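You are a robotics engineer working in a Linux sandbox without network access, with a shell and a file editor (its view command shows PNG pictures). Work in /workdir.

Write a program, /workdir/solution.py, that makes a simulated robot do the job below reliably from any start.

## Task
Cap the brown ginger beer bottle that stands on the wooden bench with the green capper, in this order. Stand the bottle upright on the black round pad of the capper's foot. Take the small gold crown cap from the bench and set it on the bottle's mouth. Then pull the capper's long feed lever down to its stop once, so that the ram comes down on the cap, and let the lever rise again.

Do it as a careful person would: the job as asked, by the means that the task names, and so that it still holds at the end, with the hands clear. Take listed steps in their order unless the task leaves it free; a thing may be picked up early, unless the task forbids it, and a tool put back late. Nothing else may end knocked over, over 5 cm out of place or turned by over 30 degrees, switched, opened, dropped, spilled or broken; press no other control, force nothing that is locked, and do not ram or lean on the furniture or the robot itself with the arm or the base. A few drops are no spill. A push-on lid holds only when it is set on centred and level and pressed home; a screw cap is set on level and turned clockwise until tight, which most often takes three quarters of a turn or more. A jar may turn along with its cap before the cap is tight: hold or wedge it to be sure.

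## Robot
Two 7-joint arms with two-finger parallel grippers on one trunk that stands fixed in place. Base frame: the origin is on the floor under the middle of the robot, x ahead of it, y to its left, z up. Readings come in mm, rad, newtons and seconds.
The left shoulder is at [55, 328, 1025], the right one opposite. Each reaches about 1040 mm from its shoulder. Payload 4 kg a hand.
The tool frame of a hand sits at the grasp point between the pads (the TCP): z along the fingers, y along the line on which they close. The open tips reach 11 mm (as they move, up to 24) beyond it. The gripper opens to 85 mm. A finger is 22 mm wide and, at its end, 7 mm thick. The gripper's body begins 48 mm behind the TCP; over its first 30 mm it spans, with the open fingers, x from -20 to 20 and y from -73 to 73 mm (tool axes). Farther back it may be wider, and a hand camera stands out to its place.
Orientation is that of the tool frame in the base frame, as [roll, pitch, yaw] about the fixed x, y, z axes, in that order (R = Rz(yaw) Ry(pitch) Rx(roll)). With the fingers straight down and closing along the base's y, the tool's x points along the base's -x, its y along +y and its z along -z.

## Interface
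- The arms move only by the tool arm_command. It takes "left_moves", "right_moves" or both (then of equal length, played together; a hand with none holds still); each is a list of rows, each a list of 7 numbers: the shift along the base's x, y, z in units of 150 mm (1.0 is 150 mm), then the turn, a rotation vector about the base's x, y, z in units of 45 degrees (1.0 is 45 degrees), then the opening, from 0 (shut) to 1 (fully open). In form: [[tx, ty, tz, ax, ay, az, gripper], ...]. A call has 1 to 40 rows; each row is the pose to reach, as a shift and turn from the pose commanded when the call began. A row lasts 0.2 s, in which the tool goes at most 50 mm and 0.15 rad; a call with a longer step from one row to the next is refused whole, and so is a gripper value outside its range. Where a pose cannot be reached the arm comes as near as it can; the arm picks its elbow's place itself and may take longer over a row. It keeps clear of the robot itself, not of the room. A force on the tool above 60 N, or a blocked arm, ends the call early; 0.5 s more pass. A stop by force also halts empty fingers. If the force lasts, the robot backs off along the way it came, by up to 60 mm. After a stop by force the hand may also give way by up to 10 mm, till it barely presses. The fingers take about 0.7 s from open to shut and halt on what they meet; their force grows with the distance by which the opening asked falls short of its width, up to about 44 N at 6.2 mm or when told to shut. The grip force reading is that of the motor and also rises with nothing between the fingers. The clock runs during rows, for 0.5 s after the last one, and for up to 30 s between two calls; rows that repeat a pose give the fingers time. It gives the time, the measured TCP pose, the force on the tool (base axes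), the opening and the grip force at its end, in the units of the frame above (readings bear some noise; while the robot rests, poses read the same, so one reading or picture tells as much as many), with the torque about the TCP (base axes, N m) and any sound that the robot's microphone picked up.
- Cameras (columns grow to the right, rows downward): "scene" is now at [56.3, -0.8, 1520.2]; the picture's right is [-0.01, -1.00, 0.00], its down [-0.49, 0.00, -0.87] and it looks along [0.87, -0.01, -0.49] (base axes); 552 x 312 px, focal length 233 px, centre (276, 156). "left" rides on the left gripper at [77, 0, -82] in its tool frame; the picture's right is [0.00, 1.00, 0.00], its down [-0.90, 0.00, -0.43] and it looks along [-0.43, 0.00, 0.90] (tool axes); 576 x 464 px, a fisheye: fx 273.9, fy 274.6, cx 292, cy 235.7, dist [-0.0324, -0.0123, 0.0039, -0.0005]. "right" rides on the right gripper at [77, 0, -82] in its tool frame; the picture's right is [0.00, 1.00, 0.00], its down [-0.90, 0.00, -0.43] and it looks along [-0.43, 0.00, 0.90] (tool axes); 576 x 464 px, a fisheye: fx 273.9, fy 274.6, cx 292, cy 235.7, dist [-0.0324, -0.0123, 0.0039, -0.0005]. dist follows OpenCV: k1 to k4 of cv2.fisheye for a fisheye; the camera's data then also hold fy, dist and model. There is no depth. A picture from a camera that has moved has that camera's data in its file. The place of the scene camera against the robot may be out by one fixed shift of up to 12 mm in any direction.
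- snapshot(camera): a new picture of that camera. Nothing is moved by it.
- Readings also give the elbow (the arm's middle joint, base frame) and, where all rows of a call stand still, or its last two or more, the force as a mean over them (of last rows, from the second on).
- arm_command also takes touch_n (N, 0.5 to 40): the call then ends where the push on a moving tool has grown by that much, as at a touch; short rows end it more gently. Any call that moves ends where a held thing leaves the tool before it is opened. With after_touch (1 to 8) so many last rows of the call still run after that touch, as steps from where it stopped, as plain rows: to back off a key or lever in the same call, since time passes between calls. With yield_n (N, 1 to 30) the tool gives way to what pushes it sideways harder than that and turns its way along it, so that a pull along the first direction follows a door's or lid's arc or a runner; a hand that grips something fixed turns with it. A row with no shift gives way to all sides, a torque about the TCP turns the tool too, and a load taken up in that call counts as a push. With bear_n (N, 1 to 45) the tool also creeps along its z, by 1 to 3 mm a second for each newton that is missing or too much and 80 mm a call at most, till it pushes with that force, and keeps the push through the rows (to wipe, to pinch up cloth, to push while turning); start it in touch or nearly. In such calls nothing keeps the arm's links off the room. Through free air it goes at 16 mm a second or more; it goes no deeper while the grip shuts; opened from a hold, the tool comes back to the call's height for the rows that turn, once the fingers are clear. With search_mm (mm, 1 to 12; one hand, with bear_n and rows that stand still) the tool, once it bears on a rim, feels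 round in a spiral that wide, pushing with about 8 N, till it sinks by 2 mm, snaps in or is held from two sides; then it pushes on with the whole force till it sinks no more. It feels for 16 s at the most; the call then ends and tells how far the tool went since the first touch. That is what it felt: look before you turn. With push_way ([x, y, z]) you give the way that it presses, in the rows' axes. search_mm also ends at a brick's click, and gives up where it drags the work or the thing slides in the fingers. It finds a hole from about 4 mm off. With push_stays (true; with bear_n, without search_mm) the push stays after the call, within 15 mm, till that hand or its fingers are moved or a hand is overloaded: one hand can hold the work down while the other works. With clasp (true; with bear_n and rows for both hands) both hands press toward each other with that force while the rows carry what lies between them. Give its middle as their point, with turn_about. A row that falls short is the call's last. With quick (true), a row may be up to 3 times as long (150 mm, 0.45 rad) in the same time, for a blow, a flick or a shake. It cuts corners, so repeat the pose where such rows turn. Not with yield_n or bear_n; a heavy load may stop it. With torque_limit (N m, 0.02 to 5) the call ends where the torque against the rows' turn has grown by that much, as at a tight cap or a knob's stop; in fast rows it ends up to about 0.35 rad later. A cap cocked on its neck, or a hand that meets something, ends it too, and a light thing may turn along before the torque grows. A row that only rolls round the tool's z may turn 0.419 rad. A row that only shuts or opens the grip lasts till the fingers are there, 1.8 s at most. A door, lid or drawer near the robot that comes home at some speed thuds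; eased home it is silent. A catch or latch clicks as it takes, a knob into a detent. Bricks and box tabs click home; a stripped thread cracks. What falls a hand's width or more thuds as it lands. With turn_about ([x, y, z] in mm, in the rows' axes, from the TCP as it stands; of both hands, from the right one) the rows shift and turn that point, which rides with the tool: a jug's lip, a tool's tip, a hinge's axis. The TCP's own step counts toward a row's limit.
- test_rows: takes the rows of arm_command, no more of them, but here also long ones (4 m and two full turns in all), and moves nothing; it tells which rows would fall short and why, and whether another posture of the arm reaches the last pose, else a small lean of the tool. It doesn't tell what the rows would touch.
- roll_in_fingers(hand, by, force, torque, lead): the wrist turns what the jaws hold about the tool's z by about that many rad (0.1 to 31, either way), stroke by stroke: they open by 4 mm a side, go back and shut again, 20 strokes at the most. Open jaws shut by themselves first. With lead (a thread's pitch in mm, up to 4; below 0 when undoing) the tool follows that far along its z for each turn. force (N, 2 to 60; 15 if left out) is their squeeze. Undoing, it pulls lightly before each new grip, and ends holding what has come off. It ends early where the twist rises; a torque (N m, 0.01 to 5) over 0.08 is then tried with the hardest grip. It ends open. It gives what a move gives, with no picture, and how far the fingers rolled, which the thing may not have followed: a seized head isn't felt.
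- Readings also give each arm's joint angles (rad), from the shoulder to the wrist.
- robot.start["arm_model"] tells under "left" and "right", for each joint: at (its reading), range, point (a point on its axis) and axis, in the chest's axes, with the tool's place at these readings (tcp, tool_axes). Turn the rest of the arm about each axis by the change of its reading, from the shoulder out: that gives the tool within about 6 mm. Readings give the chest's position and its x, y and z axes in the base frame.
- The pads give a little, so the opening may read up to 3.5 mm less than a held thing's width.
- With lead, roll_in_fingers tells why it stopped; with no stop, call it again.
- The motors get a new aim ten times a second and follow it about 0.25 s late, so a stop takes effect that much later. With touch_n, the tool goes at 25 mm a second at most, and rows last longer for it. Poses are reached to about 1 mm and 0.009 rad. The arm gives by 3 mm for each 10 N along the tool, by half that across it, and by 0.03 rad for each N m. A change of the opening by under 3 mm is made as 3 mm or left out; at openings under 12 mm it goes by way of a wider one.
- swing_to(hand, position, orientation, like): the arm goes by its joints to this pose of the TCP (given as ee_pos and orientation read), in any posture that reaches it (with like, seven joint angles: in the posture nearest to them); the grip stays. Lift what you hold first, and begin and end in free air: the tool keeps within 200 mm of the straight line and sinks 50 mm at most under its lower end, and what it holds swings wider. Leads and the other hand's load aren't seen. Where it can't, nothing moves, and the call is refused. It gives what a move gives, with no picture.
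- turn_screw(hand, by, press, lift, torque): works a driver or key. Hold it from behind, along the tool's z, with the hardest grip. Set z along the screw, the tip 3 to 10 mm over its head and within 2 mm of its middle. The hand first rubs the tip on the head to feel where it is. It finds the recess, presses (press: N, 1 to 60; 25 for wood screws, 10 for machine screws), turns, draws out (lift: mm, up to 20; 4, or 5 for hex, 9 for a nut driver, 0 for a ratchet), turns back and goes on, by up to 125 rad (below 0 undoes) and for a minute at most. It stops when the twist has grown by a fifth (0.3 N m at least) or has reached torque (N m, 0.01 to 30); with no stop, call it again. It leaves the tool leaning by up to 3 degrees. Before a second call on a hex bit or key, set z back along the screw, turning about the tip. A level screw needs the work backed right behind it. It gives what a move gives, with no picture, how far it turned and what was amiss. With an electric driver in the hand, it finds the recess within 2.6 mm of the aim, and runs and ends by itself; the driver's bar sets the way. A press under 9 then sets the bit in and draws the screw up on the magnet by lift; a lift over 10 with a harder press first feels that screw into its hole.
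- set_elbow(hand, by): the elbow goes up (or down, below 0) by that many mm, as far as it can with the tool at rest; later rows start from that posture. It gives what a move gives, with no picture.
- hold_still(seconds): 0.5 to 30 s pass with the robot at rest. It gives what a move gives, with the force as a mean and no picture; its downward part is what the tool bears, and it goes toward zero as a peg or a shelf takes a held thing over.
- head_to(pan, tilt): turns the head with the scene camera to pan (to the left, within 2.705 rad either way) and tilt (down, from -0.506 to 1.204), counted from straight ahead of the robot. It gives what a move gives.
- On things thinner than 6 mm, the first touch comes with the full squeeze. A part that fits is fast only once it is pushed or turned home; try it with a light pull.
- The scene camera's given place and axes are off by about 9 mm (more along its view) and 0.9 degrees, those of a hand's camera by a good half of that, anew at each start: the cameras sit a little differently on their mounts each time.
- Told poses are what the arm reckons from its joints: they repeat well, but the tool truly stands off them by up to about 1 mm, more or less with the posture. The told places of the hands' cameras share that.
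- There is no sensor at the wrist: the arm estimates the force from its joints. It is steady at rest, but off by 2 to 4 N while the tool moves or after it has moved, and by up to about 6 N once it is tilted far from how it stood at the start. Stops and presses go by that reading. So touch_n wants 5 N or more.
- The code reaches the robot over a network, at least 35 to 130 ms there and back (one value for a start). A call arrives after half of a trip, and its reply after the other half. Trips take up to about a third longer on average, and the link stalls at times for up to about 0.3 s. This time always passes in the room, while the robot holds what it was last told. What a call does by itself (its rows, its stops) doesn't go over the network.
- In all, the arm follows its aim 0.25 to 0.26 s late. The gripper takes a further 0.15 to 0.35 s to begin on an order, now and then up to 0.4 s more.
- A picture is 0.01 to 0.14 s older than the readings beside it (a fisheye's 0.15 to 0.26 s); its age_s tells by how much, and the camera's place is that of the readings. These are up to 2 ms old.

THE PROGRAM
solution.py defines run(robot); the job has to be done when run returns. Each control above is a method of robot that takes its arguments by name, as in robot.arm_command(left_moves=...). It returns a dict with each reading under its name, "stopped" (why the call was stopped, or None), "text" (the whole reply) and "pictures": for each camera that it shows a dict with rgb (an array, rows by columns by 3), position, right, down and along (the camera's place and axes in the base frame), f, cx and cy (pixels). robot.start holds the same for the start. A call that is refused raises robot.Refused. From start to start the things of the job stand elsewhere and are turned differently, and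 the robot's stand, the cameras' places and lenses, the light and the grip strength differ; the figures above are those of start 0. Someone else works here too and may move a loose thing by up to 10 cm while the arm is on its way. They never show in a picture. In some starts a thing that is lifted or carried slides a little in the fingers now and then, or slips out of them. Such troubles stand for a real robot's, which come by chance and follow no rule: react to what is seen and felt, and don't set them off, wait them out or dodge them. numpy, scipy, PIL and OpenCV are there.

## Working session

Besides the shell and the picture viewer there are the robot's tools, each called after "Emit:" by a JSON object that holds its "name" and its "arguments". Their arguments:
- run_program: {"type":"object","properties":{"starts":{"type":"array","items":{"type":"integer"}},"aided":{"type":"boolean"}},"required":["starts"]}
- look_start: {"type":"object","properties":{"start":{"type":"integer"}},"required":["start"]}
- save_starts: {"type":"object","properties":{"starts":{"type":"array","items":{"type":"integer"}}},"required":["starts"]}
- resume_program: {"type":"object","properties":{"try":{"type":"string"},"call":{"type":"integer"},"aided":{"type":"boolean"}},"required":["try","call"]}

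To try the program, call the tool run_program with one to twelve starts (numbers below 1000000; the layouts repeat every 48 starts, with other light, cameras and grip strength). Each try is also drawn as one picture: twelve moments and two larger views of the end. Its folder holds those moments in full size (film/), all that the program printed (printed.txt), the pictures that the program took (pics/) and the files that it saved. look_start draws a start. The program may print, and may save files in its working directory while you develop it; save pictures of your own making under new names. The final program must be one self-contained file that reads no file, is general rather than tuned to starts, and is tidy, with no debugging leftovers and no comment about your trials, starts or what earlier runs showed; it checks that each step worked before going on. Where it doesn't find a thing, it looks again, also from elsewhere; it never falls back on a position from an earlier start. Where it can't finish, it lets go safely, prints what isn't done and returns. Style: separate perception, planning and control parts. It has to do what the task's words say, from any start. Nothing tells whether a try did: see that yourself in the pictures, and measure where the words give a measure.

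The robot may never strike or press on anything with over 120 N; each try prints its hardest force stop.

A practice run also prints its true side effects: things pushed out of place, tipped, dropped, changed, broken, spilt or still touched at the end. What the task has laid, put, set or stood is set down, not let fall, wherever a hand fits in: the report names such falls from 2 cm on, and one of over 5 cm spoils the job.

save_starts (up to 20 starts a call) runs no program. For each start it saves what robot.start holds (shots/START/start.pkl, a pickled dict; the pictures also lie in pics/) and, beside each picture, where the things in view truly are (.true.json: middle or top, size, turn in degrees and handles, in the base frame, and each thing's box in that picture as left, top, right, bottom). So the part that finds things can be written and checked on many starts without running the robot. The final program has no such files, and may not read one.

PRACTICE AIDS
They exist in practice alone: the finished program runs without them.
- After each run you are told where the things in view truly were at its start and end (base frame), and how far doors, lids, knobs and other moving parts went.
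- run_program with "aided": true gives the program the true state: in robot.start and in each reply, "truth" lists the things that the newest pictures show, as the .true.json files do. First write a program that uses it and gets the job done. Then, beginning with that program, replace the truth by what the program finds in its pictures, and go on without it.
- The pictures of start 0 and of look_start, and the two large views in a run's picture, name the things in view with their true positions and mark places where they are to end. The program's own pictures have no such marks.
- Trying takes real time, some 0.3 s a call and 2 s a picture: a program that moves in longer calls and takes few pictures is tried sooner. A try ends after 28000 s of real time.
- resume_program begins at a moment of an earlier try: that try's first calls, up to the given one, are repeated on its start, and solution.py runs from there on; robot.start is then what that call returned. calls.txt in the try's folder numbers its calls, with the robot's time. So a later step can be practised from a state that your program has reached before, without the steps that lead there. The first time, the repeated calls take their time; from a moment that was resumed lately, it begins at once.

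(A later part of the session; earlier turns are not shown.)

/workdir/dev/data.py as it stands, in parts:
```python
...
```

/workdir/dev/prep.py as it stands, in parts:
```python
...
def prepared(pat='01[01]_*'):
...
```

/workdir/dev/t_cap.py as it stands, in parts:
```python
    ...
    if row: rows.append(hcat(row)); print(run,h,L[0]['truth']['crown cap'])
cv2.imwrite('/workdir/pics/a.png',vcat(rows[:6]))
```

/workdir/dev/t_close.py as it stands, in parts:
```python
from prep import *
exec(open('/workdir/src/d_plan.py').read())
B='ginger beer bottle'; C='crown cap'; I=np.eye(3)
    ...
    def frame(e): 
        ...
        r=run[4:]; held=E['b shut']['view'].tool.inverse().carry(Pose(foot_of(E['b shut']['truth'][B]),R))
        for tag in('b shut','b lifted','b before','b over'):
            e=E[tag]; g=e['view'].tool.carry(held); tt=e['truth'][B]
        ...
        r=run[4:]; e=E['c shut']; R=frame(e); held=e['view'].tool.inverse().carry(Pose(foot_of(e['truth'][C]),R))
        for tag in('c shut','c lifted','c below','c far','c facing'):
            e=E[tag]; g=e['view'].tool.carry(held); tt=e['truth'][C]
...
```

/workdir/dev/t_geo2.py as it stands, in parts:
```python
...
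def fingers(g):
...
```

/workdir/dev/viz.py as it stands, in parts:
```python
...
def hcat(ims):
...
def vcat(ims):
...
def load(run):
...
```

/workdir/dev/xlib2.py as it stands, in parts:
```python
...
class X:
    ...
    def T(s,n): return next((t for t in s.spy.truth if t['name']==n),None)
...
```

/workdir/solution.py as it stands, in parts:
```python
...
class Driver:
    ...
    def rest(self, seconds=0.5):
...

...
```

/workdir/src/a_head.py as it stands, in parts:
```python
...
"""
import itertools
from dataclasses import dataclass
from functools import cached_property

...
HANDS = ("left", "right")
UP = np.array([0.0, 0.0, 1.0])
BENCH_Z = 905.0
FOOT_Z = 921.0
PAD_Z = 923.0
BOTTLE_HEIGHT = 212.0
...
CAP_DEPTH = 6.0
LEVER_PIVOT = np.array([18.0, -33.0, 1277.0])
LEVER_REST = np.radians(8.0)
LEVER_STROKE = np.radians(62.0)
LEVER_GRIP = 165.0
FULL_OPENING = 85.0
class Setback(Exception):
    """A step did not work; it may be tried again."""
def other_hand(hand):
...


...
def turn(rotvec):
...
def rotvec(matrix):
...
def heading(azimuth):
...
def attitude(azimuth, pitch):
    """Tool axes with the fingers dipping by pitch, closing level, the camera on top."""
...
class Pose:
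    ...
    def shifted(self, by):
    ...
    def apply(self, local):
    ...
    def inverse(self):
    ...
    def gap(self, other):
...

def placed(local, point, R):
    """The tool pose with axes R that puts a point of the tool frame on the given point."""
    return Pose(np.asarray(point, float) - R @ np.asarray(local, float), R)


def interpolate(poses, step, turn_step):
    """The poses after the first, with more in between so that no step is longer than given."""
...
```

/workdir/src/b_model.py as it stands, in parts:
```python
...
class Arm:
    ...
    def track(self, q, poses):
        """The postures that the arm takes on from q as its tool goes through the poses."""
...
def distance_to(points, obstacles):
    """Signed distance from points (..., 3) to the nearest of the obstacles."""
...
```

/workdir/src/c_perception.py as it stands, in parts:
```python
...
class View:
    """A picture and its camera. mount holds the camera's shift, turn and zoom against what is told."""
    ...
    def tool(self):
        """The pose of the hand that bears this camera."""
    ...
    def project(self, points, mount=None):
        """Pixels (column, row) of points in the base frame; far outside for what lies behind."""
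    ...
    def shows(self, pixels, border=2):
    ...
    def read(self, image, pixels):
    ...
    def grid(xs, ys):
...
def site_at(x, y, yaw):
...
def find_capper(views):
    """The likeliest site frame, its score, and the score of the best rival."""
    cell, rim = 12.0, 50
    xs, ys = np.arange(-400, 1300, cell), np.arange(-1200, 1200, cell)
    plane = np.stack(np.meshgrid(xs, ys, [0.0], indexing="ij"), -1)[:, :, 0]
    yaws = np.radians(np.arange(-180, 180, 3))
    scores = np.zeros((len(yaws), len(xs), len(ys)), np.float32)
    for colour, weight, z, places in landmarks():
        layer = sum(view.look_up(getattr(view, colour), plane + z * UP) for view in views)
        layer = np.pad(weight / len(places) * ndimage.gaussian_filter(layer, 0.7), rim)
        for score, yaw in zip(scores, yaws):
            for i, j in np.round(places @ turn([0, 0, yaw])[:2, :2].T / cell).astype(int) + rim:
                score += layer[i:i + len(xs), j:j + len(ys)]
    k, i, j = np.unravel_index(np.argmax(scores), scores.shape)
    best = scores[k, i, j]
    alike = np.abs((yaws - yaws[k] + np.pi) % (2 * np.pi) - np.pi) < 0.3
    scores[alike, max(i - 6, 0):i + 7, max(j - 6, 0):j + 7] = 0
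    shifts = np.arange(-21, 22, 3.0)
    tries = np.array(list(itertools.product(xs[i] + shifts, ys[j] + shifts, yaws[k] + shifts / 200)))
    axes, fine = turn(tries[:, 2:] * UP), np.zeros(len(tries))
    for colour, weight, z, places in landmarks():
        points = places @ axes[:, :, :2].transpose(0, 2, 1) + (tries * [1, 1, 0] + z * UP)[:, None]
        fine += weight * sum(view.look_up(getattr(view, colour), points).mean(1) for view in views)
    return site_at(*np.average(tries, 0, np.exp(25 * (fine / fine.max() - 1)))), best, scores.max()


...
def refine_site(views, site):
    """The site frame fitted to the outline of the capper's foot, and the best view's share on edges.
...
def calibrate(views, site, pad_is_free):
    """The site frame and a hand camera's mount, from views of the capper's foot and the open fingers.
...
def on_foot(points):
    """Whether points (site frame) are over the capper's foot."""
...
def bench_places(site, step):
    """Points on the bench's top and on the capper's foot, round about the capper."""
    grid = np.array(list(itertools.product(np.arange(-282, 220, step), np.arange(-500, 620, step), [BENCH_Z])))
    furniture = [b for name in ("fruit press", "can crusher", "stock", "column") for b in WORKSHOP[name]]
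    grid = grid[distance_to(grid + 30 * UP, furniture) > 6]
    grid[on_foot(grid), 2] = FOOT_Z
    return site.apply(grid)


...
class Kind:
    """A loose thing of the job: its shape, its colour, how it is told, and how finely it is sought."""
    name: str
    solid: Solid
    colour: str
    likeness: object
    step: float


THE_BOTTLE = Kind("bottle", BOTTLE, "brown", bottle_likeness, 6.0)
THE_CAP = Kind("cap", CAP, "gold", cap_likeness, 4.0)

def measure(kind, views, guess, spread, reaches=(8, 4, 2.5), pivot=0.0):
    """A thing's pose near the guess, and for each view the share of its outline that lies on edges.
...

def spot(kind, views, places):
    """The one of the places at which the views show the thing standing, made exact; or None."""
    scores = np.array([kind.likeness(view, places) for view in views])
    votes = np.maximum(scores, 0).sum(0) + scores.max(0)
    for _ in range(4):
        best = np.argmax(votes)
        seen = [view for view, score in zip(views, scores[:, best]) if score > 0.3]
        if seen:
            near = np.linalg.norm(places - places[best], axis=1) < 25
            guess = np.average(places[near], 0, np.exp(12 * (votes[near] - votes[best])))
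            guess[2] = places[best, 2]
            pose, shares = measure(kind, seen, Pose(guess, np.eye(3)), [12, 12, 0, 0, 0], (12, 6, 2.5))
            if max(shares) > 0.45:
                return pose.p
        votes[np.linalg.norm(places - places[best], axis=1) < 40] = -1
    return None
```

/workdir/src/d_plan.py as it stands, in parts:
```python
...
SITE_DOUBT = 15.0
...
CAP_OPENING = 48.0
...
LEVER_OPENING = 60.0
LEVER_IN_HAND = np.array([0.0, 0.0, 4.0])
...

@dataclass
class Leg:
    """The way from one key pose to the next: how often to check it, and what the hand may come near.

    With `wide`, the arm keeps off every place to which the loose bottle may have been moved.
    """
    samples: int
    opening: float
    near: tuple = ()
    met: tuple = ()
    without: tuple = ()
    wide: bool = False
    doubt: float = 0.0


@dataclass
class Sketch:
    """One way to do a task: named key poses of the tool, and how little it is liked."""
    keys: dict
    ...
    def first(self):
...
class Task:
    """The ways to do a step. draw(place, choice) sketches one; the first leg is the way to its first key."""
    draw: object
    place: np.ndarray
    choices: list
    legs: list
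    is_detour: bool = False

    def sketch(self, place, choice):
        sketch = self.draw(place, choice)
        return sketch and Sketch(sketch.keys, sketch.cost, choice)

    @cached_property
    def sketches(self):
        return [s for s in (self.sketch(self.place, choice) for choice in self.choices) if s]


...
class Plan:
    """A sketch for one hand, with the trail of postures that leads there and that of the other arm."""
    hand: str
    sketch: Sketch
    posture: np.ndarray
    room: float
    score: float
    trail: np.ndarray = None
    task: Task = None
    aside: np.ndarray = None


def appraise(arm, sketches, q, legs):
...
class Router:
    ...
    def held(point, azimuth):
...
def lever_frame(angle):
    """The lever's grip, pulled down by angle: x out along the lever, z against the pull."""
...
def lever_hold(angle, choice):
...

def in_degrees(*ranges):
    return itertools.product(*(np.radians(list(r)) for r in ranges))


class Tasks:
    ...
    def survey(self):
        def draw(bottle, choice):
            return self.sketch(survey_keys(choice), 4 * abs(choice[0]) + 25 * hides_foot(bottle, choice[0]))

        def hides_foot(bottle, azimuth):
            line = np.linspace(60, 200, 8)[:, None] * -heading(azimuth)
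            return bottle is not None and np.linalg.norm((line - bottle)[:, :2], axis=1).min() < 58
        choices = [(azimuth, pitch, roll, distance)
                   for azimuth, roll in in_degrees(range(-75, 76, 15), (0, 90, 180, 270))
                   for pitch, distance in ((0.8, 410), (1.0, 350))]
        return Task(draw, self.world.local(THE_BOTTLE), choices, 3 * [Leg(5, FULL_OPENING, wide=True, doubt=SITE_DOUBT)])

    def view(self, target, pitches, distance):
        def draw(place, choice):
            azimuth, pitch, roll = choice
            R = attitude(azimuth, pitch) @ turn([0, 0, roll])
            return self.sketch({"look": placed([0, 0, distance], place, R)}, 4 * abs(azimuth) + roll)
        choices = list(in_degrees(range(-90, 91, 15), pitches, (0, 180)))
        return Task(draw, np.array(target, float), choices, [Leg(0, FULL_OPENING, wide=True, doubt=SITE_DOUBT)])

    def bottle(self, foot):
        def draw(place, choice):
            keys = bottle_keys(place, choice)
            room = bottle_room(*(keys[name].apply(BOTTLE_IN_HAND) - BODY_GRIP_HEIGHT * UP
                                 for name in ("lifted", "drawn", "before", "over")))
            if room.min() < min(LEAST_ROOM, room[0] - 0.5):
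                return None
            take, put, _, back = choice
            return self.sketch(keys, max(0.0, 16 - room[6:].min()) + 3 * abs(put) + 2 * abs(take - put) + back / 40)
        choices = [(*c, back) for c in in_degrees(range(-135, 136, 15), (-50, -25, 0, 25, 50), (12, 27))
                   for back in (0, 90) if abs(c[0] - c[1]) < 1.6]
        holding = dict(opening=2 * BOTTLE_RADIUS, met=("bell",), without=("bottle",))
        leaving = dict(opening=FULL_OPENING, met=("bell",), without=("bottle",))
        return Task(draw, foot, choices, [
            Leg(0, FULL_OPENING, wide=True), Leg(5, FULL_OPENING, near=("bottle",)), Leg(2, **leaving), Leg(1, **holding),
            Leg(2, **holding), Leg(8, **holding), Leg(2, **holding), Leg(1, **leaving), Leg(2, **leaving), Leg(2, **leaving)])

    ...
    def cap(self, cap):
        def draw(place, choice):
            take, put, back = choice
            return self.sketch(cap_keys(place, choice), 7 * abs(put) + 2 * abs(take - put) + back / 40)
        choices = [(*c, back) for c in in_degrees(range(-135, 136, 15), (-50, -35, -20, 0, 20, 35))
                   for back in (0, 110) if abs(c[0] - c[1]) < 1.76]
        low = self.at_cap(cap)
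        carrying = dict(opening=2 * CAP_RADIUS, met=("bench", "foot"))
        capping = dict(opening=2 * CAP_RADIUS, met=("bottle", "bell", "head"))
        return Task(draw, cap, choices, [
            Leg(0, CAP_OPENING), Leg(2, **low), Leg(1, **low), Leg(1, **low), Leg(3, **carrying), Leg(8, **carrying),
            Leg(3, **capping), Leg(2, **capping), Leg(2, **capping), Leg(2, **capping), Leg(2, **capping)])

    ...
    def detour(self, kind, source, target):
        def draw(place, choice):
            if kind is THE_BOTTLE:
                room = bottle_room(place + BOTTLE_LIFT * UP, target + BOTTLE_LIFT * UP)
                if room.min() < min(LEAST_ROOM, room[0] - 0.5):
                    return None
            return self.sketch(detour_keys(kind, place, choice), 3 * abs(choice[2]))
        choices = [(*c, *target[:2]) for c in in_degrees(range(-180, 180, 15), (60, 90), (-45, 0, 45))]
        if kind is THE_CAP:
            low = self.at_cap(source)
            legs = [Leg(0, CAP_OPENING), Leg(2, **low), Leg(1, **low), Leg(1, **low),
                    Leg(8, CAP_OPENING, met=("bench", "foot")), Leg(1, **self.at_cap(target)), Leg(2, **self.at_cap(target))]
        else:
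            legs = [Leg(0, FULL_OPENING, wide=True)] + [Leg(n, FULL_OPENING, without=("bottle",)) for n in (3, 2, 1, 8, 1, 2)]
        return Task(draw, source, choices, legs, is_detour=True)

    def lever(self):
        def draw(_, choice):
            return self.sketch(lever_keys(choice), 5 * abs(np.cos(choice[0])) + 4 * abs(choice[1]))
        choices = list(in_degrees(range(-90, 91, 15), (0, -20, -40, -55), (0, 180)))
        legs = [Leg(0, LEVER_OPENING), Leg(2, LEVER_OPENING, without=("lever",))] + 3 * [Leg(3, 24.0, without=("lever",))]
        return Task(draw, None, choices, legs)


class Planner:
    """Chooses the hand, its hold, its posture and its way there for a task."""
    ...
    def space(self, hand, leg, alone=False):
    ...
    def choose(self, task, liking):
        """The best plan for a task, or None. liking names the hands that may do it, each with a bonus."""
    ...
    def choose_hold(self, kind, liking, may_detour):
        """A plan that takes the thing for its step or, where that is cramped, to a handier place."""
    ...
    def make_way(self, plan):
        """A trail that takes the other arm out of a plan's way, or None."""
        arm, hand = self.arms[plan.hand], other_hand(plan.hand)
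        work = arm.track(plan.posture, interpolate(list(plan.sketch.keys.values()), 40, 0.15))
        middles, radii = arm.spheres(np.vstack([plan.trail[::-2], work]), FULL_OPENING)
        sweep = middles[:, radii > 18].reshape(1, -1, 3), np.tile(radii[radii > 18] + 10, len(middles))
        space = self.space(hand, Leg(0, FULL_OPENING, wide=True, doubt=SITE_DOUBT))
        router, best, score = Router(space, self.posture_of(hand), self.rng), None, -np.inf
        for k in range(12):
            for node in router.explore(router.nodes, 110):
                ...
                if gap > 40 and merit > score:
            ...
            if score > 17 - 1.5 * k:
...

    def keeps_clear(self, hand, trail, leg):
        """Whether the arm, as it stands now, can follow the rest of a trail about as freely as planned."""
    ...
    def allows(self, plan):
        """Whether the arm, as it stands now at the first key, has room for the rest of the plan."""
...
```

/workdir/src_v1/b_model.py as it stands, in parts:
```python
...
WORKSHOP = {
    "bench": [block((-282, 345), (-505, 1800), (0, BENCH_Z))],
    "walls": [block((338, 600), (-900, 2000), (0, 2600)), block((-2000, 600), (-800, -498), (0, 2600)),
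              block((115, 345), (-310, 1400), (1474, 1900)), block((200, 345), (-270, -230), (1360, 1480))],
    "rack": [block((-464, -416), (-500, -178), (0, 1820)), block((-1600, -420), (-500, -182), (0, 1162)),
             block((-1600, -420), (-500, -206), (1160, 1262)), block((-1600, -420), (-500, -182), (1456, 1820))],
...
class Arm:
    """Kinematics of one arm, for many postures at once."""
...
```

```bash
cd /workdir; python - <<'E'
s=open('src/c_perception.py').read()
s=s.replace('''@dataclass
class Kind:
    """A loose thing of the job: its shape, its colour, how it is told, and how finely it is sought."""''','''@dataclass(eq=False)
class Kind:
    """A loose thing of the job: its shape, its colour, how it is told, and how finely it is sought.

    Close by, at least the share `sure` of its outline shows as an edge.
    """''').replace('''    step: float

''','''    step: float
    sure: float

''').replace('bottle_likeness, 6.0)','bottle_likeness, 6.0, 0.25)').replace('cap_likeness, 4.0)','cap_likeness, 4.0, 0.45)')
s=s.replace('''    grid[on_foot(grid), 2] = FOOT_Z
''','''    grid[on_foot(grid), 2] = FOOT_Z
    grid[np.hypot(grid[:, 0], grid[:, 1]) < 30, 2] = PAD_Z
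''')
s+='''

@dataclass
class World:
    """What has been seen: the site frame, and where the loose things stand (base frame; None if lost)."""
    site: Pose
    places: dict

    def local(self, kind):
        place = self.places.get(kind)
        return None if place is None else self.site.local(place)


'''
open('src/c_perception.py','w').write(s)
E
cat > src/e_control.py <<'E'
# ======================================================================== control

class Driver:
    """Moves the arms and keeps track of what they were told and what they report."""

    def __init__(self, robot):
        self.robot, self.reading = robot, robot.start
        self.aim = {hand: self.pose(hand) for hand in HANDS}
        self.opening = {hand: min(self.width(hand), FULL_OPENING) for hand in HANDS}

    def pose(self, hand):
        return Pose(np.array(self.reading[f"{hand}_ee_pos"], float),
                    Rotation.from_euler("xyz", self.reading[f"{hand}_orientation"]).as_matrix())

    def posture(self, hand):
        return np.array(self.reading[f"{hand}_joint angles"], float)

    def force(self, hand):
        return np.array(self.reading[f"{hand}_wrist_force"], float)

    def width(self, hand):
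        return self.reading[f"{hand}_gripper_width"]

    def rows(self, hand, poses):
        start, grip = self.aim[hand], self.opening[hand] / FULL_OPENING
        return [[*map(float, (pose.p - start.p) / 150), *map(float, rotvec(pose.R @ start.R.T) / (np.pi / 4)), grip]
                for pose in poses]

    def send(self, hand, poses, **options):
        """Play the poses, one for each row. Returns why the arm stopped early, or None."""
        for k in range(0, len(poses), 40):
            part = poses[k:k + 40]
            try:
                self.reading = self.robot.arm_command(**{f"{hand}_moves": self.rows(hand, part)}, **options)
            except self.robot.Refused as refusal:
                raise Setback(f"a move was refused: {refusal}") from refusal
            self.aim[hand] = self.pose(hand) if self.reading["stopped"] else part[-1]
            if self.reading["stopped"]:
                return self.reading["stopped"]
        return None

    def way(self, hand, keys, speed):
        return interpolate([self.aim[hand], *keys], 0.2 * speed, min(0.12, speed / 900))

    def move(self, hand, *keys, speed=110.0):
        """Go straight through the key poses at the given speed (mm/s), and come to rest."""
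        stopped = self.send(hand, self.way(hand, keys, speed) + 2 * [keys[-1]])
        if stopped:
            raise Setback(stopped)

    def feel(self, hand, key, force=6.0):
        """Creep toward a pose till the hand touches something. Returns whether it did."""
        return self.send(hand, self.way(hand, [key], 10.0) + [key], touch_n=force) is not None

    def grip(self, hand, opening):
        self.opening[hand] = opening
        self.send(hand, [self.aim[hand]])
        return self.width(hand)

    def turn_head(self, pan, tilt):
        self.reading = self.robot.head_to(pan=float(pan), tilt=float(tilt))

    def picture(self, camera):
        return self.robot.snapshot(camera=camera)["pictures"][camera]


@dataclass
class Hold:
    """A thing between the fingers: its pose in the tool frame as planned and as seen, and the way it came."""
    kind: Kind
    plan: Plan
    planned: Pose
    seen: Pose
    width: float
    trace: list

    @property
    def hand(self):
        return self.plan.hand

    def key(self, name):
        """The tool pose that puts the thing where the plan's key pose was meant to put it."""
        return self.plan.sketch.keys[name].carry(self.planned).carry(self.seen.inverse())


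E
cat > src/f_job.py <<'E'
# ======================================================================== the job

SEARCH_POINTS = [(-130, 0), (-130, -200), (-130, 200), (40, -150), (40, 150), (-180, -400), (-200, 420)]
PAD_TOLERANCE = 6.0
CAP_TOLERANCE = 4.0


def facing(pose):
    """Level axes whose x runs the way that a tool's fingers or camera side point."""
    x, y, _ = np.cross(UP, pose.R[:, 1])
    return turn([0, 0, np.arctan2(y, x)])


class Job:
    SETBACKS = 14

    def __init__(self, robot):
        self.start, self.driver = robot.start, Driver(robot)
        chest = Pose(np.array(self.start["chest position"], float), np.array(self.start["chest axes"], float).T)
        arms = {hand: Arm(self.start["arm_model"][hand], chest) for hand in HANDS}
        self.world = World(None, {})
        self.planner = Planner(self.world, arms, self.driver.posture)
        self.mounts, self.blind = {}, set()
        self.ruled_out = {THE_BOTTLE: [], THE_CAP: []}
        self.detours = {THE_BOTTLE: 0, THE_CAP: 0}
        self.steps = [("find the capper", self.find_site), ("stand the bottle on the pad", self.stand_bottle),
                      ("set the cap on the bottle", self.set_cap), ("pull the lever", self.pull_lever)]
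        self.done = 0

    def run(self):
        setbacks = 0
        while self.done < len(self.steps) and setbacks < self.SETBACKS:
            name, step = self.steps[self.done]
            try:
                step()
                self.done += 1
            except Setback as setback:
                setbacks += 1
                print(f"Could not {name} yet: {setback}")
        if self.done < len(self.steps):
            print("Not done: " + "; ".join(name for name, _ in self.steps[self.done:]) + ".")
        else:
            self.inspect()

    # ---------------------------------------------------------------- looking

    def look(self, camera):
        view = View(self.driver.picture(camera), self.mounts.get(camera))
        if camera in HANDS:
            self.driver.aim[camera] = view.tool
        return view

    def find_site(self):
        views = [View(picture) for picture in self.start["pictures"].values()]
        for pan in (0.0, 0.8, -0.8, 1.7, -1.7, None):
            site, share = refine_site(views, find_capper(views))
            if share > 0.5:
                break
            if pan is None:
                raise Setback("it is nowhere in view")
            self.driver.turn_head(pan, 0.6)
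            views = [self.look("scene")]
        self.world.site = site
        self.notice(views)
        x, y, _ = site.apply([-100, 0, 0])
        self.driver.turn_head(np.arctan2(y, x), 0.7)

    def notice(self, views, kinds=(THE_BOTTLE, THE_CAP)):
        """Note where the views show the things, leaving out places that a closer look has ruled out."""
        for kind in kinds:
            places = bench_places(self.world.site, kind.step)
            for wrong in self.ruled_out[kind]:
                places = places[np.linalg.norm(places - wrong, axis=1) > 35]
            found = spot(kind, views, places)
            if found is not None:
                self.world.places[kind] = found

    def seek(self, kind):
        """Look for a thing that is lost: first from where the cameras are, then from above the bench."""
        if self.world.local(kind) is None:
            self.notice([self.look(camera) for camera in ("scene", *HANDS)], [kind])
        for x, y in SEARCH_POINTS:
            if self.world.local(kind) is None:
                with suppress(Setback):
                    plan = self.reach(self.planner.tasks.view((x, y, BENCH_Z), (45, 65), 380), self.liking())
                    self.notice([self.look(plan.hand)], [kind])
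        if self.world.local(kind) is None:
            self.ruled_out[kind].clear()
            raise Setback(f"the {kind.name} is not to be seen")

    def survey(self, hand):
        """Find how a hand's camera sits and where exactly the capper stands."""
        try:
            plan = self.reach(self.planner.tasks.survey(), {hand: 0})
        except Setback:
            self.blind = {hand}
            raise
        views = []
        for pose in plan.sketch.keys.values():
            self.driver.move(hand, pose)
            views.append(self.look(hand))
        bottle = self.world.local(THE_BOTTLE)
        found = calibrate(views, self.world.site, bottle is None or np.linalg.norm(bottle[:2]) > 60)
        if found is None:
            raise Setback("the capper's foot is not seen clearly")
        self.world.site, self.mounts[hand] = found
        for view in views:
            view.mount = self.mounts[hand]
        self.notice(views, (THE_BOTTLE, THE_CAP)[self.done - 1:])

    # ---------------------------------------------------------------- getting there

    def liking(self):
        return {hand: 6 * (hand in self.mounts) for hand in HANDS if hand not in self.blind}

    def follow(self, hand, trail, leg):
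        """Take the arm along a trail. Returns False if it strays so far that the rest isn't safe."""
        arm = self.planner.arms[hand]
        for k in range(1, len(trail), 10):
            if not self.planner.keeps_clear(hand, trail[k:], leg):
                return False
            self.driver.move(hand, *map(arm.pose, trail[k:k + 10]), speed=180)
        return True

    def arrive(self, plan):
        """Go to a plan's first key pose. Returns whether the arm got there with room for the rest."""
        leg = plan.task.legs[0]
        if plan.aside is not None and not self.follow(other_hand(plan.hand), plan.aside, ROAMING):
            return False
        if self.driver.opening[plan.hand] != leg.opening:
            self.driver.grip(plan.hand, leg.opening)
        return self.follow(plan.hand, plan.trail, leg) and self.planner.allows(plan)

    def reach(self, task, liking):
        for _ in range(6):
            plan = self.planner.choose(task, liking)
            if plan is None:
                break
            if self.arrive(plan):
                return plan
        raise Setback("no free way leads there")

    def come_to(self, kind):
        """Bring an open hand next to a thing. Returns the plan, fitted to where the thing is."""
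        doubted = None
        for _ in range(12):
            self.seek(kind)
            plan = self.planner.choose_hold(kind, self.liking(), self.detours[kind] < 2)
            if plan is None:
                self.world.places[kind] = None
                raise Setback(f"no hand can get at the {kind.name}")
            hand, expected = plan.hand, self.world.places[kind]
            if hand not in self.mounts:
                self.survey(hand)
                continue
            if not self.arrive(plan):
                continue
            views = [self.look(hand)]
            found = self.world.places[kind] = spot(kind, views, bench_places(self.world.site, kind.step))
            if found is None:
                self.ruled_out[kind].append(expected)
            if found is None or np.linalg.norm(found - expected) > 10 or not self.refit(plan, found):
                continue
            self.driver.move(hand, plan.sketch.keys["near"], speed=80)
            pose, shares = measure(kind, views + [self.look(hand)], Pose(found, np.eye(3)), [4, 4, 1, 0, 0], (14, 7, 3))
            if shares[1] > kind.sure and np.linalg.norm(pose.p - found) < 6:
                self.refit(plan, pose.p)
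                return plan
            if doubted is not None and np.linalg.norm(doubted - found) < 4:
                return plan
            doubted = found
            self.driver.move(hand, plan.sketch.keys["look"], speed=80)
        raise Setback(f"the hand did not get to the {kind.name}")

    def refit(self, plan, place):
        """Shift a plan's key poses to where its thing has been measured. Returns whether they still do."""
        sketch = plan.task.sketch(self.world.site.local(place), plan.sketch.choice)
        if sketch:
            plan.sketch, plan.place = sketch, place
        return bool(sketch) and self.planner.allows(plan)

    # ---------------------------------------------------------------- handling

    def take(self, kind):
        """Close a hand on the thing."""
        plan = self.come_to(kind)
        hand, keys = plan.hand, plan.sketch.keys
        try:
            if kind is THE_CAP:
                self.driver.move(hand, keys["grip"].shifted(7 * UP), speed=40)
                self.driver.feel(hand, keys["grip"].shifted(-6 * UP))
                if self.driver.aim[hand].p[2] > keys["grip"].p[2] + 3.5:
                    raise Setback("a finger met something above the bench")
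                self.driver.move(hand, self.driver.aim[hand].shifted(1.3 * UP))
            else:
                self.driver.move(hand, keys["grip"], speed=60)
            width = self.driver.grip(hand, 0.0)
            if abs(width - plan.task.width) > 4.5:
                raise Setback(f"the fingers closed to {width:.0f} mm, not on the {kind.name}")
        except Setback:
            self.driver.grip(hand, plan.task.legs[0].opening)
            self.driver.move(hand, keys["near"], keys["look"], speed=80)
            raise
        planned = keys["grip"].inverse().carry(Pose(plan.place, facing(keys["grip"])))
        return Hold(kind, plan, planned, planned, width, [keys["grip"]])

    def holds(self, hold):
        return abs(self.driver.width(hold.hand) - hold.width) < 5

    def carry(self, hold, *names, speed=80.0):
        """Take the thing through some of its key poses, and see how it then lies in the fingers."""
        for name in names:
            hold.trace.append(hold.key(name))
        self.driver.move(hold.hand, *hold.trace[-len(names):], speed=speed)
        if not self.holds(hold):
            raise Setback(f"the {hold.kind.name} has left the fingers")
        if hold.plan.task.is_detour:
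            return None
        view = self.look(hold.hand)
        hold.seen = in_fingers(hold.kind, view, hold.seen, hold.planned)
        return view

    def lower(self, hand, pose):
        """Set what a hand holds down at about this pose."""
        self.driver.move(hand, pose.shifted(9 * UP), speed=40)
        self.driver.feel(hand, pose.shifted(-10 * UP))

    @contextmanager
    def carrying(self, hold):
        """After a setback, put the thing back where it was taken; or leave, if it has slipped away."""
        try:
            yield
        except Setback:
            hand, keys = hold.hand, hold.plan.sketch.keys
            if self.holds(hold):
                self.driver.move(hand, *hold.trace[-2:0:-1], hold.key("lifted"), speed=60)
                self.lower(hand, hold.key("grip"))
                way_out = [keys["near"], keys["look"]]
            else:
                self.world.places[hold.kind] = None
                way_out = way_back(hold, self.driver.aim[hand])
            self.driver.grip(hand, hold.plan.task.legs[0].opening)
            self.driver.move(hand, *way_out, speed=60)
            raise

    def fetch(self, kind):
        """Take hold of a thing for its step; from a cramped place, set it somewhere handier first."""
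        while True:
            hold = self.take(kind)
            if not hold.plan.task.is_detour:
                return hold
            self.detours[kind] += 1
            with self.carrying(hold):
                self.carry(hold, "lifted", "over")
                self.lower(hold.hand, hold.key("down"))
            self.world.places[kind] = hold.key("down").apply(hold.seen.p)
            self.driver.grip(hold.hand, hold.plan.task.legs[0].opening)
            self.driver.move(hold.hand, hold.key("clear"), speed=80)

    # ---------------------------------------------------------------- the steps

    def stand_bottle(self):
        hold = self.fetch(THE_BOTTLE)
        hand, pad = hold.hand, self.world.site.apply(PAD_Z * UP)
        with self.carrying(hold):
            self.carry(hold, "lifted", speed=60)
            self.carry(hold, "drawn", "before")
            self.carry(hold, "over", speed=50)
            self.lower(hand, hold.key("down"))
        self.driver.grip(hand, FULL_OPENING)
        self.world.places[THE_BOTTLE] = pad
        views = []
        for name in ("out", "clear"):
            self.driver.move(hand, hold.plan.sketch.keys[name], speed=80)
            views.append(self.look(hand))
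        pose, shares = measure(THE_BOTTLE, views, Pose(pad, np.eye(3)), [6, 6, 2, 0, 0], (14, 7, 3))
        self.world.places[THE_BOTTLE] = pose.p if shares[1] > 0.4 else None
        if shares[1] <= 0.4 or np.linalg.norm((pose.p - pad)[:2]) > PAD_TOLERANCE:
            raise Setback("it does not stand in the middle of the pad")

    def set_cap(self):
        self.notice([self.look("scene")], [THE_CAP])
        hold = self.fetch(THE_CAP)
        hand, keys = hold.hand, hold.plan.sketch.keys
        with self.carrying(hold):
            self.carry(hold, "lifted", speed=60)
            views = [self.carry(hold, "drawn", "below", "abreast"), self.carry(hold, "facing")]
            pad = self.world.site.apply(PAD_Z * UP)
            bottle, shares = measure(THE_BOTTLE, views, Pose(self.world.places[THE_BOTTLE], np.eye(3)), [4, 4, 2, 0, 0])
            if max(shares) < 0.35 or np.linalg.norm(bottle.p - pad) > PAD_TOLERANCE + 4:
                self.world.places[THE_BOTTLE], self.done = None, 1
                raise Setback("the bottle is no longer on the pad")
            for name in ("over", "down", "clear"):
                keys[name] = keys[name].shifted(bottle.p - pad)
            hold.trace.append(hold.key("over"))
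            self.driver.move(hand, hold.key("over"), hold.key("down").shifted(4 * UP), speed=35)
            self.driver.feel(hand, hold.key("down").shifted(-6 * UP), 5.0)
            if not self.holds(hold) or self.driver.aim[hand].p[2] > hold.key("down").p[2] + 3:
                self.driver.move(hand, hold.key("over"), speed=35)
                raise Setback("it did not sink onto the mouth")
        self.driver.grip(hand, CAP_OPENING - 2)
        self.driver.move(hand, keys["clear"], speed=60)
        seat = bottle.p + (BOTTLE_HEIGHT - CAP_DEPTH) * UP
        cap, shares = measure(THE_CAP, [self.look(hand)], Pose(seat, np.eye(3)), [3, 3, 3, 0.1, 0.1])
        self.world.places[THE_CAP] = None
        if shares[0] < 0.6 or np.linalg.norm(cap.p - seat) > CAP_TOLERANCE or cap.R[2, 2] < np.cos(0.2):
            raise Setback("it does not sit on the mouth")

    def pull_lever(self):
        plan = self.reach(self.planner.tasks.lever(), {hand: 4 * (hand in self.mounts) for hand in HANDS})
        hand, site, angle = plan.hand, self.world.site, 0

        def along(degrees):
            return [site.carry(lever_hold(np.radians(d), plan.sketch.choice)) for d in degrees]
        try:
            self.driver.move(hand, *along([0]), speed=60)
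            if abs(self.driver.grip(hand, 0.0) - plan.task.width) > 4.5:
                raise Setback("the fingers missed its grip")
            unloaded, angle = self.driver.force(hand), 45
            self.driver.move(hand, *along(range(3, angle + 1, 3)), speed=80)
            for angle in range(49, 70, 2):
                self.driver.move(hand, *along([angle]), speed=40)
                x, _, z = site.local(self.driver.pose(hand).apply(LEVER_IN_HAND)) - LEVER_PIVOT
                reached = np.arctan2(-x, z) - LEVER_REST
                push = (self.driver.force(hand) - unloaded) @ site.R @ lever_frame(reached).R[:, 2]
                if push > 48 or push > 28 and reached > LEVER_STOP:
                    break
            if reached < LEVER_STOP - 0.02 or abs(self.driver.width(hand) - plan.task.width) > 6:
                raise Setback("it did not come down to its stop")
        finally:
            self.driver.move(hand, *along([*range(angle, 0, -3), 0]), speed=80)
            self.driver.grip(hand, LEVER_OPENING)
            self.driver.move(hand, plan.sketch.keys["look"])

    def inspect(self):
        pass


def run(robot):
    Job(robot).run()
E
python - <<'E'
s=open('/workdir/src/a_head.py').read()
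s=s.replace('import itertools\n','import itertools\nfrom contextlib import contextmanager, suppress\n').replace('LEVER_STROKE = ','LEVER_STOP = np.radians(54.5)\nLEVER_STROKE = ')
open('/workdir/src/a_head.py','w').write(s)
s=open('/workdir/src/d_plan.py').read()
s=s.replace('''    doubt: float = 0.0

''','''    doubt: float = 0.0


ROAMING = Leg(5, FULL_OPENING, wide=True, doubt=SITE_DOUBT)

''',1)
s=s.replace('3 * [Leg(5, FULL_OPENING, wide=True, doubt=SITE_DOUBT)]','3 * [ROAMING]').replace('[Leg(0, FULL_OPENING, wide=True, doubt=SITE_DOUBT)]','[ROAMING]').replace('self.space(hand, Leg(0, FULL_OPENING, wide=True, doubt=SITE_DOUBT))','self.space(hand, ROAMING)')
s=s.replace('''    legs: list
    is_detour''','''    legs: list
    width: float = 0.0
    is_detour''').replace('''    aside: np.ndarray = None
''','''    aside: np.ndarray = None
    place: np.ndarray = None
''')
s=s.replace('Leg(2, **leaving), Leg(2, **leaving)])','Leg(2, **leaving), Leg(2, **leaving)], 59.0)').replace('Leg(2, **capping), Leg(2, **capping)])','Leg(2, **capping), Leg(2, **capping)], 33.0)')
s=s.replace('choices, legs, is_detour=True)','choices, legs, 33.0 if kind is THE_CAP else 24.0, is_detour=True)').replace('Task(draw, None, choices, legs)','Task(draw, None, choices, legs, 23.5)')
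s=s.replace('''def in_degrees(''','''def way_back(hold, pose):
    """Poses by which a hand leaves, from the given one, a thing that has slipped from its fingers."""
    back = -facing(pose)[:, 0]
    if hold.kind is THE_CAP:
        return [pose.shifted(25 * back + 10 * UP)]
    if hold.plan.task.is_detour:
        return [pose.shifted(70 * UP)]
    return [pose.shifted(66 * back), pose.shifted(90 * back + 70 * UP)]


def in_degrees(''')
open('/workdir/src/d_plan.py','w').write(s)
s=open('/workdir/src/f_job.py').read()
a=s.index('def facing('); b=s.index('class Job:')
s=s[:a]+s[b:]
open('/workdir/src/f_job.py','w').write(s)
s=open('/workdir/src/a_head.py').read()
s=s.replace('''def placed(''','''def facing(tool):
    """Level axes whose x points the way that a hand with level jaws is heading."""
    x, y, _ = np.cross(UP, tool.R[:, 1])
    return turn([0, 0, np.arctan2(y, x)])


def placed(''')
open('/workdir/src/a_head.py','w').write(s)
s=open('/workdir/src/c_perception.py').read()
s=s.replace('''def spot(''','''def in_fingers(kind, view, before, planned):
    """A held thing's pose in the tool frame. A slight tilt is less sure than the way it was taken."""
    spread, pivot = ([2.5, 1, 1.2, 0.005, 0.03], 0.0) if kind is THE_CAP else ([3, 1, 8, 0.005, 0.03], 85.0)
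    pose, _ = measure(kind, [view], view.tool.carry(before), spread, (14, 7, 3), pivot)
    pose = view.tool.inverse().carry(pose)
    return pose if planned.gap(pose)[1] > 0.07 else placed(pivot * UP, pose.apply(pivot * UP), planned.R)


def spot(''')
s=s.replace('''"""The likeliest site frame, its score, and the score of the best rival."""''','''"""The likeliest site frame."""''')
s=s.replace('''    best = scores[k, i, j]
    alike = np.abs((yaws - yaws[k] + np.pi) % (2 * np.pi) - np.pi) < 0.3
    scores[alike, max(i - 6, 0):i + 7, max(j - 6, 0):j + 7] = 0
''','').replace(''' - 1)))), best, scores.max()''',''' - 1))))''')
open('/workdir/src/c_perception.py','w').write(s)
E
python - <<'E'
exec(open('/workdir/src/a_head.py').read())
for az,p in((0.3,0.2),(2,1.57),(-1,1.0)): print(az,rotvec(facing(Pose(0,attitude(az,p)))))
E
```

```text
0.3 [0.  0.  0.3]
2 [0. 0. 2.]
-1 [ 0.  0. -1.]
```

```bash
cd /workdir/dev; export OMP_NUM_THREADS=1
cat > fake.py <<'E'
"""kinematic stand-in for the robot, to test planning: fake.py seed layouts...  (seed>0 scatters the things)"""
import sys,pickle,glob,json,time
exec(''.join(open(f).read() for f in sorted(glob.glob('/workdir/src/*.py'))),globals())
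np.set_printoptions(precision=0,suppress=True,linewidth=170)
class V:
    def __init__(s,*a): s.mount=None
View=V; T={}; LOG=[]
find_capper=lambda v:T['site']; refine_site=lambda v,s:(s,1); calibrate=lambda v,s,p:(s,np.zeros(7))
spot=lambda k,v,p:T[k].copy(); measure=lambda k,v,g,*a:(g,[1]*len(v)); in_fingers=lambda k,v,b,p:b
class FD(Driver):
    def send(s,h,poses,**o):
        arm=s.arms[h]; Q=arm.track(s.posture(h),interpolate([s.aim[h],*poses],12,0.04)); q=Q[-1]+s.rng.normal(size=7)*0
        s.reading=dict(s.reading); s.reading[h+'_joint angles']=q; s.aim[h]=poses[-1]; s.n+=1
        if arm.pose(q).gap(poses[-1])[0]>3: LOG.append('SHORT')
        s.reading[h+'_ee_pos']=poses[-1].p; s.reading[h+'_orientation']=Rotation.from_matrix(poses[-1].R).as_euler('xyz')
        g=T['site'].local(poses[-1].apply(LEVER_IN_HAND))-LEVER_PIVOT
        s.reading[h+'_wrist_force']=np.array([0,0,70.*(s.opening[h]==0 and g[2]>0 and np.arctan2(-g[0],g[2])>1.13)])
    def feel(s,h,key,force=6): s.send(h,[key.shifted(6*UP)])
    def grip(s,h,o):
        p=s.aim[h]; w=o
        if o==0:
            w=33 if p.p[2]<945 else 59 if p.p[2]<1050 else 24; k=THE_CAP if w==33 else THE_BOTTLE; s.held=(k,p.local(T[k])) if p.p[2]<1200 else None
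        elif s.held: T[s.held[0]]=p.apply(s.held[1]); T[s.held[0]][2]=round(T[s.held[0]][2]/18-905/18)*18+905; s.held=None
        s.opening[h]=o; s.reading=dict(s.reading); s.reading[h+'_gripper_width']=w; return w
    def turn_head(s,*a): pass
class FJ(Job):
    def look(s,c): return V()
    def inspect(s): pass
    def arrive(s,plan):
        ok=Job.arrive(s,plan); k=list(plan.sketch.keys)
        LOG.append(('D' if plan.task.is_detour else 'S' if 'first' in k else 'C' if 'facing' in k else 'B' if 'out' in k else 'L' if 'grip' in k else 'V')+plan.hand[0]+f'{plan.room:.0f}'+('a' if plan.aside is not None else '')+('' if ok else '!')); return ok
def setup(n,seed=0):
    d=pickle.load(open(f'/workdir/shots/{n}/start.pkl','rb')); K={}
    for f in glob.glob(f'/workdir/shots/{n}/pics/*.true.json'):
        j=json.load(open(f))
        for t in j['things'] if isinstance(j,dict) else j: K.setdefault(t['name'],t)
    f=K['bottle capper foot']; S=T['site']=site_at(*f['top'][:2],np.radians(f['yaw']+90)); rng=np.random.default_rng(seed*100+n)
    for k,name in((THE_BOTTLE,'ginger beer bottle'),(THE_CAP,'crown cap')):
        p=np.array(K[name]['centre'][:2]+[905.])
        while seed:
            q=p+rng.uniform(40,100)*heading(rng.uniform(0,6.3)); l=S.local(q); r=35 if k is THE_BOTTLE else 22
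            if l[0]>-282+r and min(distance_to(l+z*UP,[b for n_,bs in WORKSHOP.items() if n_!='bench' for b in bs]) for z in((10,100,200) if k is THE_BOTTLE else (5,)))>r: p=q; break
        T[k]=p
    R=type('R',(),dict(start=d,Refused=ValueError))
    globals()['Driver']=FD; job=FJ(R); job.driver.arms=job.planner.arms; job.driver.held=None; job.driver.rng=rng; job.driver.n=0
    return job
if __name__=='__main__':
    for n in map(int,sys.argv[2:]):
        job=setup(n,int(sys.argv[1])); LOG.clear(); t=time.time(); at=[T['site'].local(T[k])[:2] for k in(THE_BOTTLE,THE_CAP)]; job.SETBACKS=3
        job.run(); print(n,*at,' '.join(LOG),f'{time.time()-t:.0f}s',flush=True)
E
(timeout 560 python fake.py 0 $(seq 0 17) > /tmp/f1.txt 2>&1 &  timeout 560 python fake.py 0 $(seq 18 35) > /tmp/f2.txt 2>&1; wait); cat /tmp/f1.txt /tmp/f2.txt
```

```text
0 [-128.  -87.] [ -64. -204.] Sr34 Br32 Cr27 Lr42 7s
1 [-179.  271.] [ -28. -188.] Sr39 Dr64 Sl49 Dr55a Br5a Cr20 Ll45a 55s
2 [-95. 120.] [-174.  -86.] Sr63 Br34 Cr27 Lr42 9s
3 [-176.  121.] [-175. -205.] Sr43 Br34 Cr27 Lr51 5s
4 [-204.  225.] [-240.   78.] Sr69 Br34 Cr27 Ll52a 8s
5 [-174.  105.] [-238.   -3.] Sr40 Br34 Cr27 Lr38 9s
6 [ 3. 76.] [-233. -385.] Sr101 Br34 Cr17 Lr38 6s
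7 [-195.   83.] [ -95. -210.] Sr41 Br34 Cr27 Ll52a 8s
8 [-128.  220.] [ -62. -235.] Sl51 Bl34 Cl23 Ll51 10s
9 [-123.  171.] [  10. -191.] Sr59 Br23 Cr27 Lr37 7s
10 [-230.  286.] [-229.   87.] Sr32 Br34 Cr23 Lr52 6s
11 [  1. 243.] [-160. -239.] Sr51 Br6 Dr27 Cr23 Lr40 27s
Could not set the cap on the bottle yet: no hand can get at the cap
Could not set the cap on the bottle yet: no hand can get at the cap
Could not set the cap on the bottle yet: no hand can get at the cap
Not done: set the cap on the bottle; pull the lever.
12 [-202.  304.] [-160. -268.] Sr37 Br18 34s
13 [-177.  209.] [-185. -228.] Sr60 Br34 Cr20 Lr42 13s
14 [-90. 111.] [-233. -183.] Sl36 Bl30 Cl22 Ll50 11s
15 [-42. 170.] [-103. -176.] Sr68 Br34 Cr27 Lr38 8s
16 [-215.  255.] [-214. -153.] Sr50 Br28 Cr27 Ll52a 12s
17 [-125.  179.] [-219.    0.] Sr67 Br25 Cr27 Lr38 7s
18 [-229.   24.] [-145.  -66.] Sr25 Br34 Dr32 Cr27 Lr50 9s
19 [-185.  211.] [  15. -163.] Sr36 Br34a Cr27 Lr34 10s
20 [-176.  196.] [-185.   79.] Sr74 Br34 Cr27 Lr40 5s
21 [ -9. 184.] [-152.   28.] Sl47 Sr35 Bl18 Dr24a Cl27a Ll27 45s
22 [-210.  120.] [-204.    1.] Sl41 Bl34a Cl27 Ll40 12s
23 [-177.  202.] [-214.  -18.] Sr67 Br34 Cr27 Lr38 6s
Could not stand the bottle on the pad yet: no hand can get at the bottle
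Could not stand the bottle on the pad yet: no hand can get at the bottle
Could not stand the bottle on the pad yet: no hand can get at the bottle
Not done: stand the bottle on the pad; set the cap on the bottle; pull the lever.
24 [-23. 255.] [ -16. -186.]  31s
25 [-188.  140.] [-113. -253.] Sr46 Br34 Cr11 Lr43 36s
26 [-102.  141.] [   8. -168.] Sr59 Br34 Cr27 Ll34a 10s
27 [-182.  267.] [-237. -260.] Sr51 Br34 Cr27 Ll45a 9s
28 [-215.  286.] [  6. 110.] Sr61 Br34 Cr27 Lr37 7s
Could not set the cap on the bottle yet: no hand can get at the cap
Could not set the cap on the bottle yet: no hand can get at the cap
Could not set the cap on the bottle yet: no hand can get at the cap
Not done: set the cap on the bottle; pull the lever.
29 [-65. 157.] [ 25. -67.] Sr65 Br34 21s
30 [-223.   29.] [-204. -103.] Sl50 Bl34 Cl27 Ll37 7s
31 [-178.  164.] [-202. -235.] Sr58 Br34 Cr27 Lr33 9s
32 [-235.   57.] [-111.   77.] Sr34 Br34 Cr24a Lr52 14s
33 [-46. 122.] [ -21. -259.] Sl39 Bl34 Cl5 Ll54 10s
34 [ 16. 108.] [-143. -184.] Sr62 Br34 Cr27 Lr37 11s
35 [-119.  218.] [-194.   46.] Sr60 Br34a Cr27 Ll43a 15s
```

```bash
cd /workdir/dev; export OMP_NUM_THREADS=1
cat > t_furn.py <<'E'
from prep import *
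def unw(v,S,o,u,w,ur,vr,sc=2.2,grid=20):
    us=np.arange(ur[0],ur[1],1/sc); vs=np.arange(vr[1],vr[0],-1/sc); U,W=np.meshgrid(us,vs)
    px=v.project(S.apply(np.array(o,float)+U[...,None]*np.array(u)+W[...,None]*np.array(w))).astype(np.float32)
    im=cv2.remap(np.ascontiguousarray(v.rgb[:,:,::-1]),px[...,0],px[...,1],cv2.INTER_CUBIC); im=(255*(np.clip(im,0,255)/255)**0.7).astype(np.uint8); ov=im.copy()
    for a in range(int(np.ceil(ur[0]/grid))*grid,int(ur[1]),grid):
        x=int(round((a-ur[0])*sc)); cv2.line(ov,(x,0),(x,im.shape[0]),(0,255,255),1)
    for a in range(int(np.ceil(vr[0]/grid))*grid,int(vr[1]),grid):
        y=int(round((vr[1]-a)*sc)); cv2.line(ov,(0,y),(im.shape[1],y),(0,255,255),1)
    im=cv2.addWeighted(im,0.75,ov,0.25,0)
    for a in range(int(np.ceil(ur[0]/40))*40,int(ur[1]),40): cv2.putText(im,str(a),(int((a-ur[0])*sc)-12,10),0,0.38,(0,0,255),1)
    for a in range(int(np.ceil(vr[0]/40))*40,int(vr[1]),40): cv2.putText(im,str(a),(0,int((vr[1]-a)*sc)+4),0,0.38,(0,0,255),1)
    return im
def best(target,n,tags=None):
    C=[]
    for run,site,S,h,L in D:
        for e in L:
            v=e['view']; p=S.apply(target); px=v.project(p)
            if v.shows(px,70) and px[1]<290 and e['tag'] not in('b shut','b lifted','b before','b over','b grip','c shut','c lifted','c hover','start'): C.append((np.linalg.norm(v.told.p-p),run,e['tag'],v,S))
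    return sorted(C,key=lambda c:c[0])[:n]
D=prepared()
if __name__=='__main__':
    ims=[]
    for d,run,tag,v,S in best([-80,-300,910],8)[::2]: print(run,tag,S.local(v.told.p).round()); ims.append(unw(v,S,[0,0,905],[1,0,0],[0,1,0],(-210,80),(-420,-240)))
    for d,run,tag,v,S in best([-40,300,910],8)[::2]: print(run,tag,S.local(v.told.p).round()); ims.append(unw(v,S,[0,0,905],[1,0,0],[0,1,0],(-190,100),(240,380)))
    cv2.imwrite('/workdir/pics/a.png',vcat([hcat(ims[i:i+2]) for i in range(0,8,2)]))
E
python t_furn.py; python - <<'E'
import json,glob
seen={}
for f in glob.glob('/workdir/shots/24/pics/*.true.json'):
    j=json.load(open(f))
    for t in j['things'] if isinstance(j,dict) else j: seen.setdefault(t['name'],t)
for n,t in seen.items():
    if any(k in n for k in('press','crusher','bottle','cap')): print({k:v for k,v in t.items() if k!='box'})
E
```

```text
011_start48 c look [-125. -170. 1093.]
011_start75 c look [-288. -209. 1094.]
010_start22 c look [-202.   72. 1094.]
010_start22 b clear [-135.   63. 1205.]
011_start58 b near [-259.  388. 1105.]
010_start3 b near [-278.  149. 1104.]
011_start80 b near [-337.   84. 1104.]
011_start52 survey [ -63.  112. 1283.]
{'name': 'ginger beer bottle', 'centre': [454.0, 419.0, 1011.0], 'size': [60.0, 60.0, 212.0], 'yaw': -53.0, 'tilt': 0, 'foot_top_z': [905.0, 1117.0]}
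{'name': 'bottle capper foot', 'top': [651.0, 255.0, 923.0], 'size': [68.0, 68.0], 'yaw': -45.0}
{'name': 'crown cap', 'centre': [771.0, 112.0, 908.0], 'size': [32.0, 34.0, 7.0], 'yaw': 65.0, 'tilt': 0, 'foot_top_z': [905.0, 912.0]}
{'name': "left ginger beer bottle's neck", 'top': [454.0, 419.0, 1111.0], 'size': [36.0, 36.0], 'yaw': -53.0}
{'name': 'bottle capper lever', 'centre': [676.0, 234.0, 1378.0], 'handles': [[671.0, 228.0, 1435.0]], 'moves': 'turns', 'axis': [0.71, -0.71, 0.0], 'pivot': [687.0, 244.0, 1277.0], 'now': -0.0, 'shut_open': [0.0, 85.0]}
{'name': 'fruit press plate', 'centre': [332.0, 516.0, 1250.0], 'moves': 'slides', 'axis': [0.0, 0.0, -1.0], 'now': 0.0, 'shut_open': [0.0, 172.0]}
{'name': 'fruit press crank', 'centre': [298.0, 482.0, 1312.0], 'handles': [[279.0, 463.0, 1324.0]], 'moves': 'turns', 'axis': [0.0, 0.0, -1.0], 'pivot': [332.0, 516.0, 1280.0], 'now': 0.0, 'shut_open': [0.0, 360.0]}
{'name': 'capper ram', 'centre': [651.0, 255.0, 1232.0], 'moves': 'slides', 'axis': [0.0, 0.0, -1.0], 'now': -0.0, 'shut_open': [0.0, 50.0]}
```

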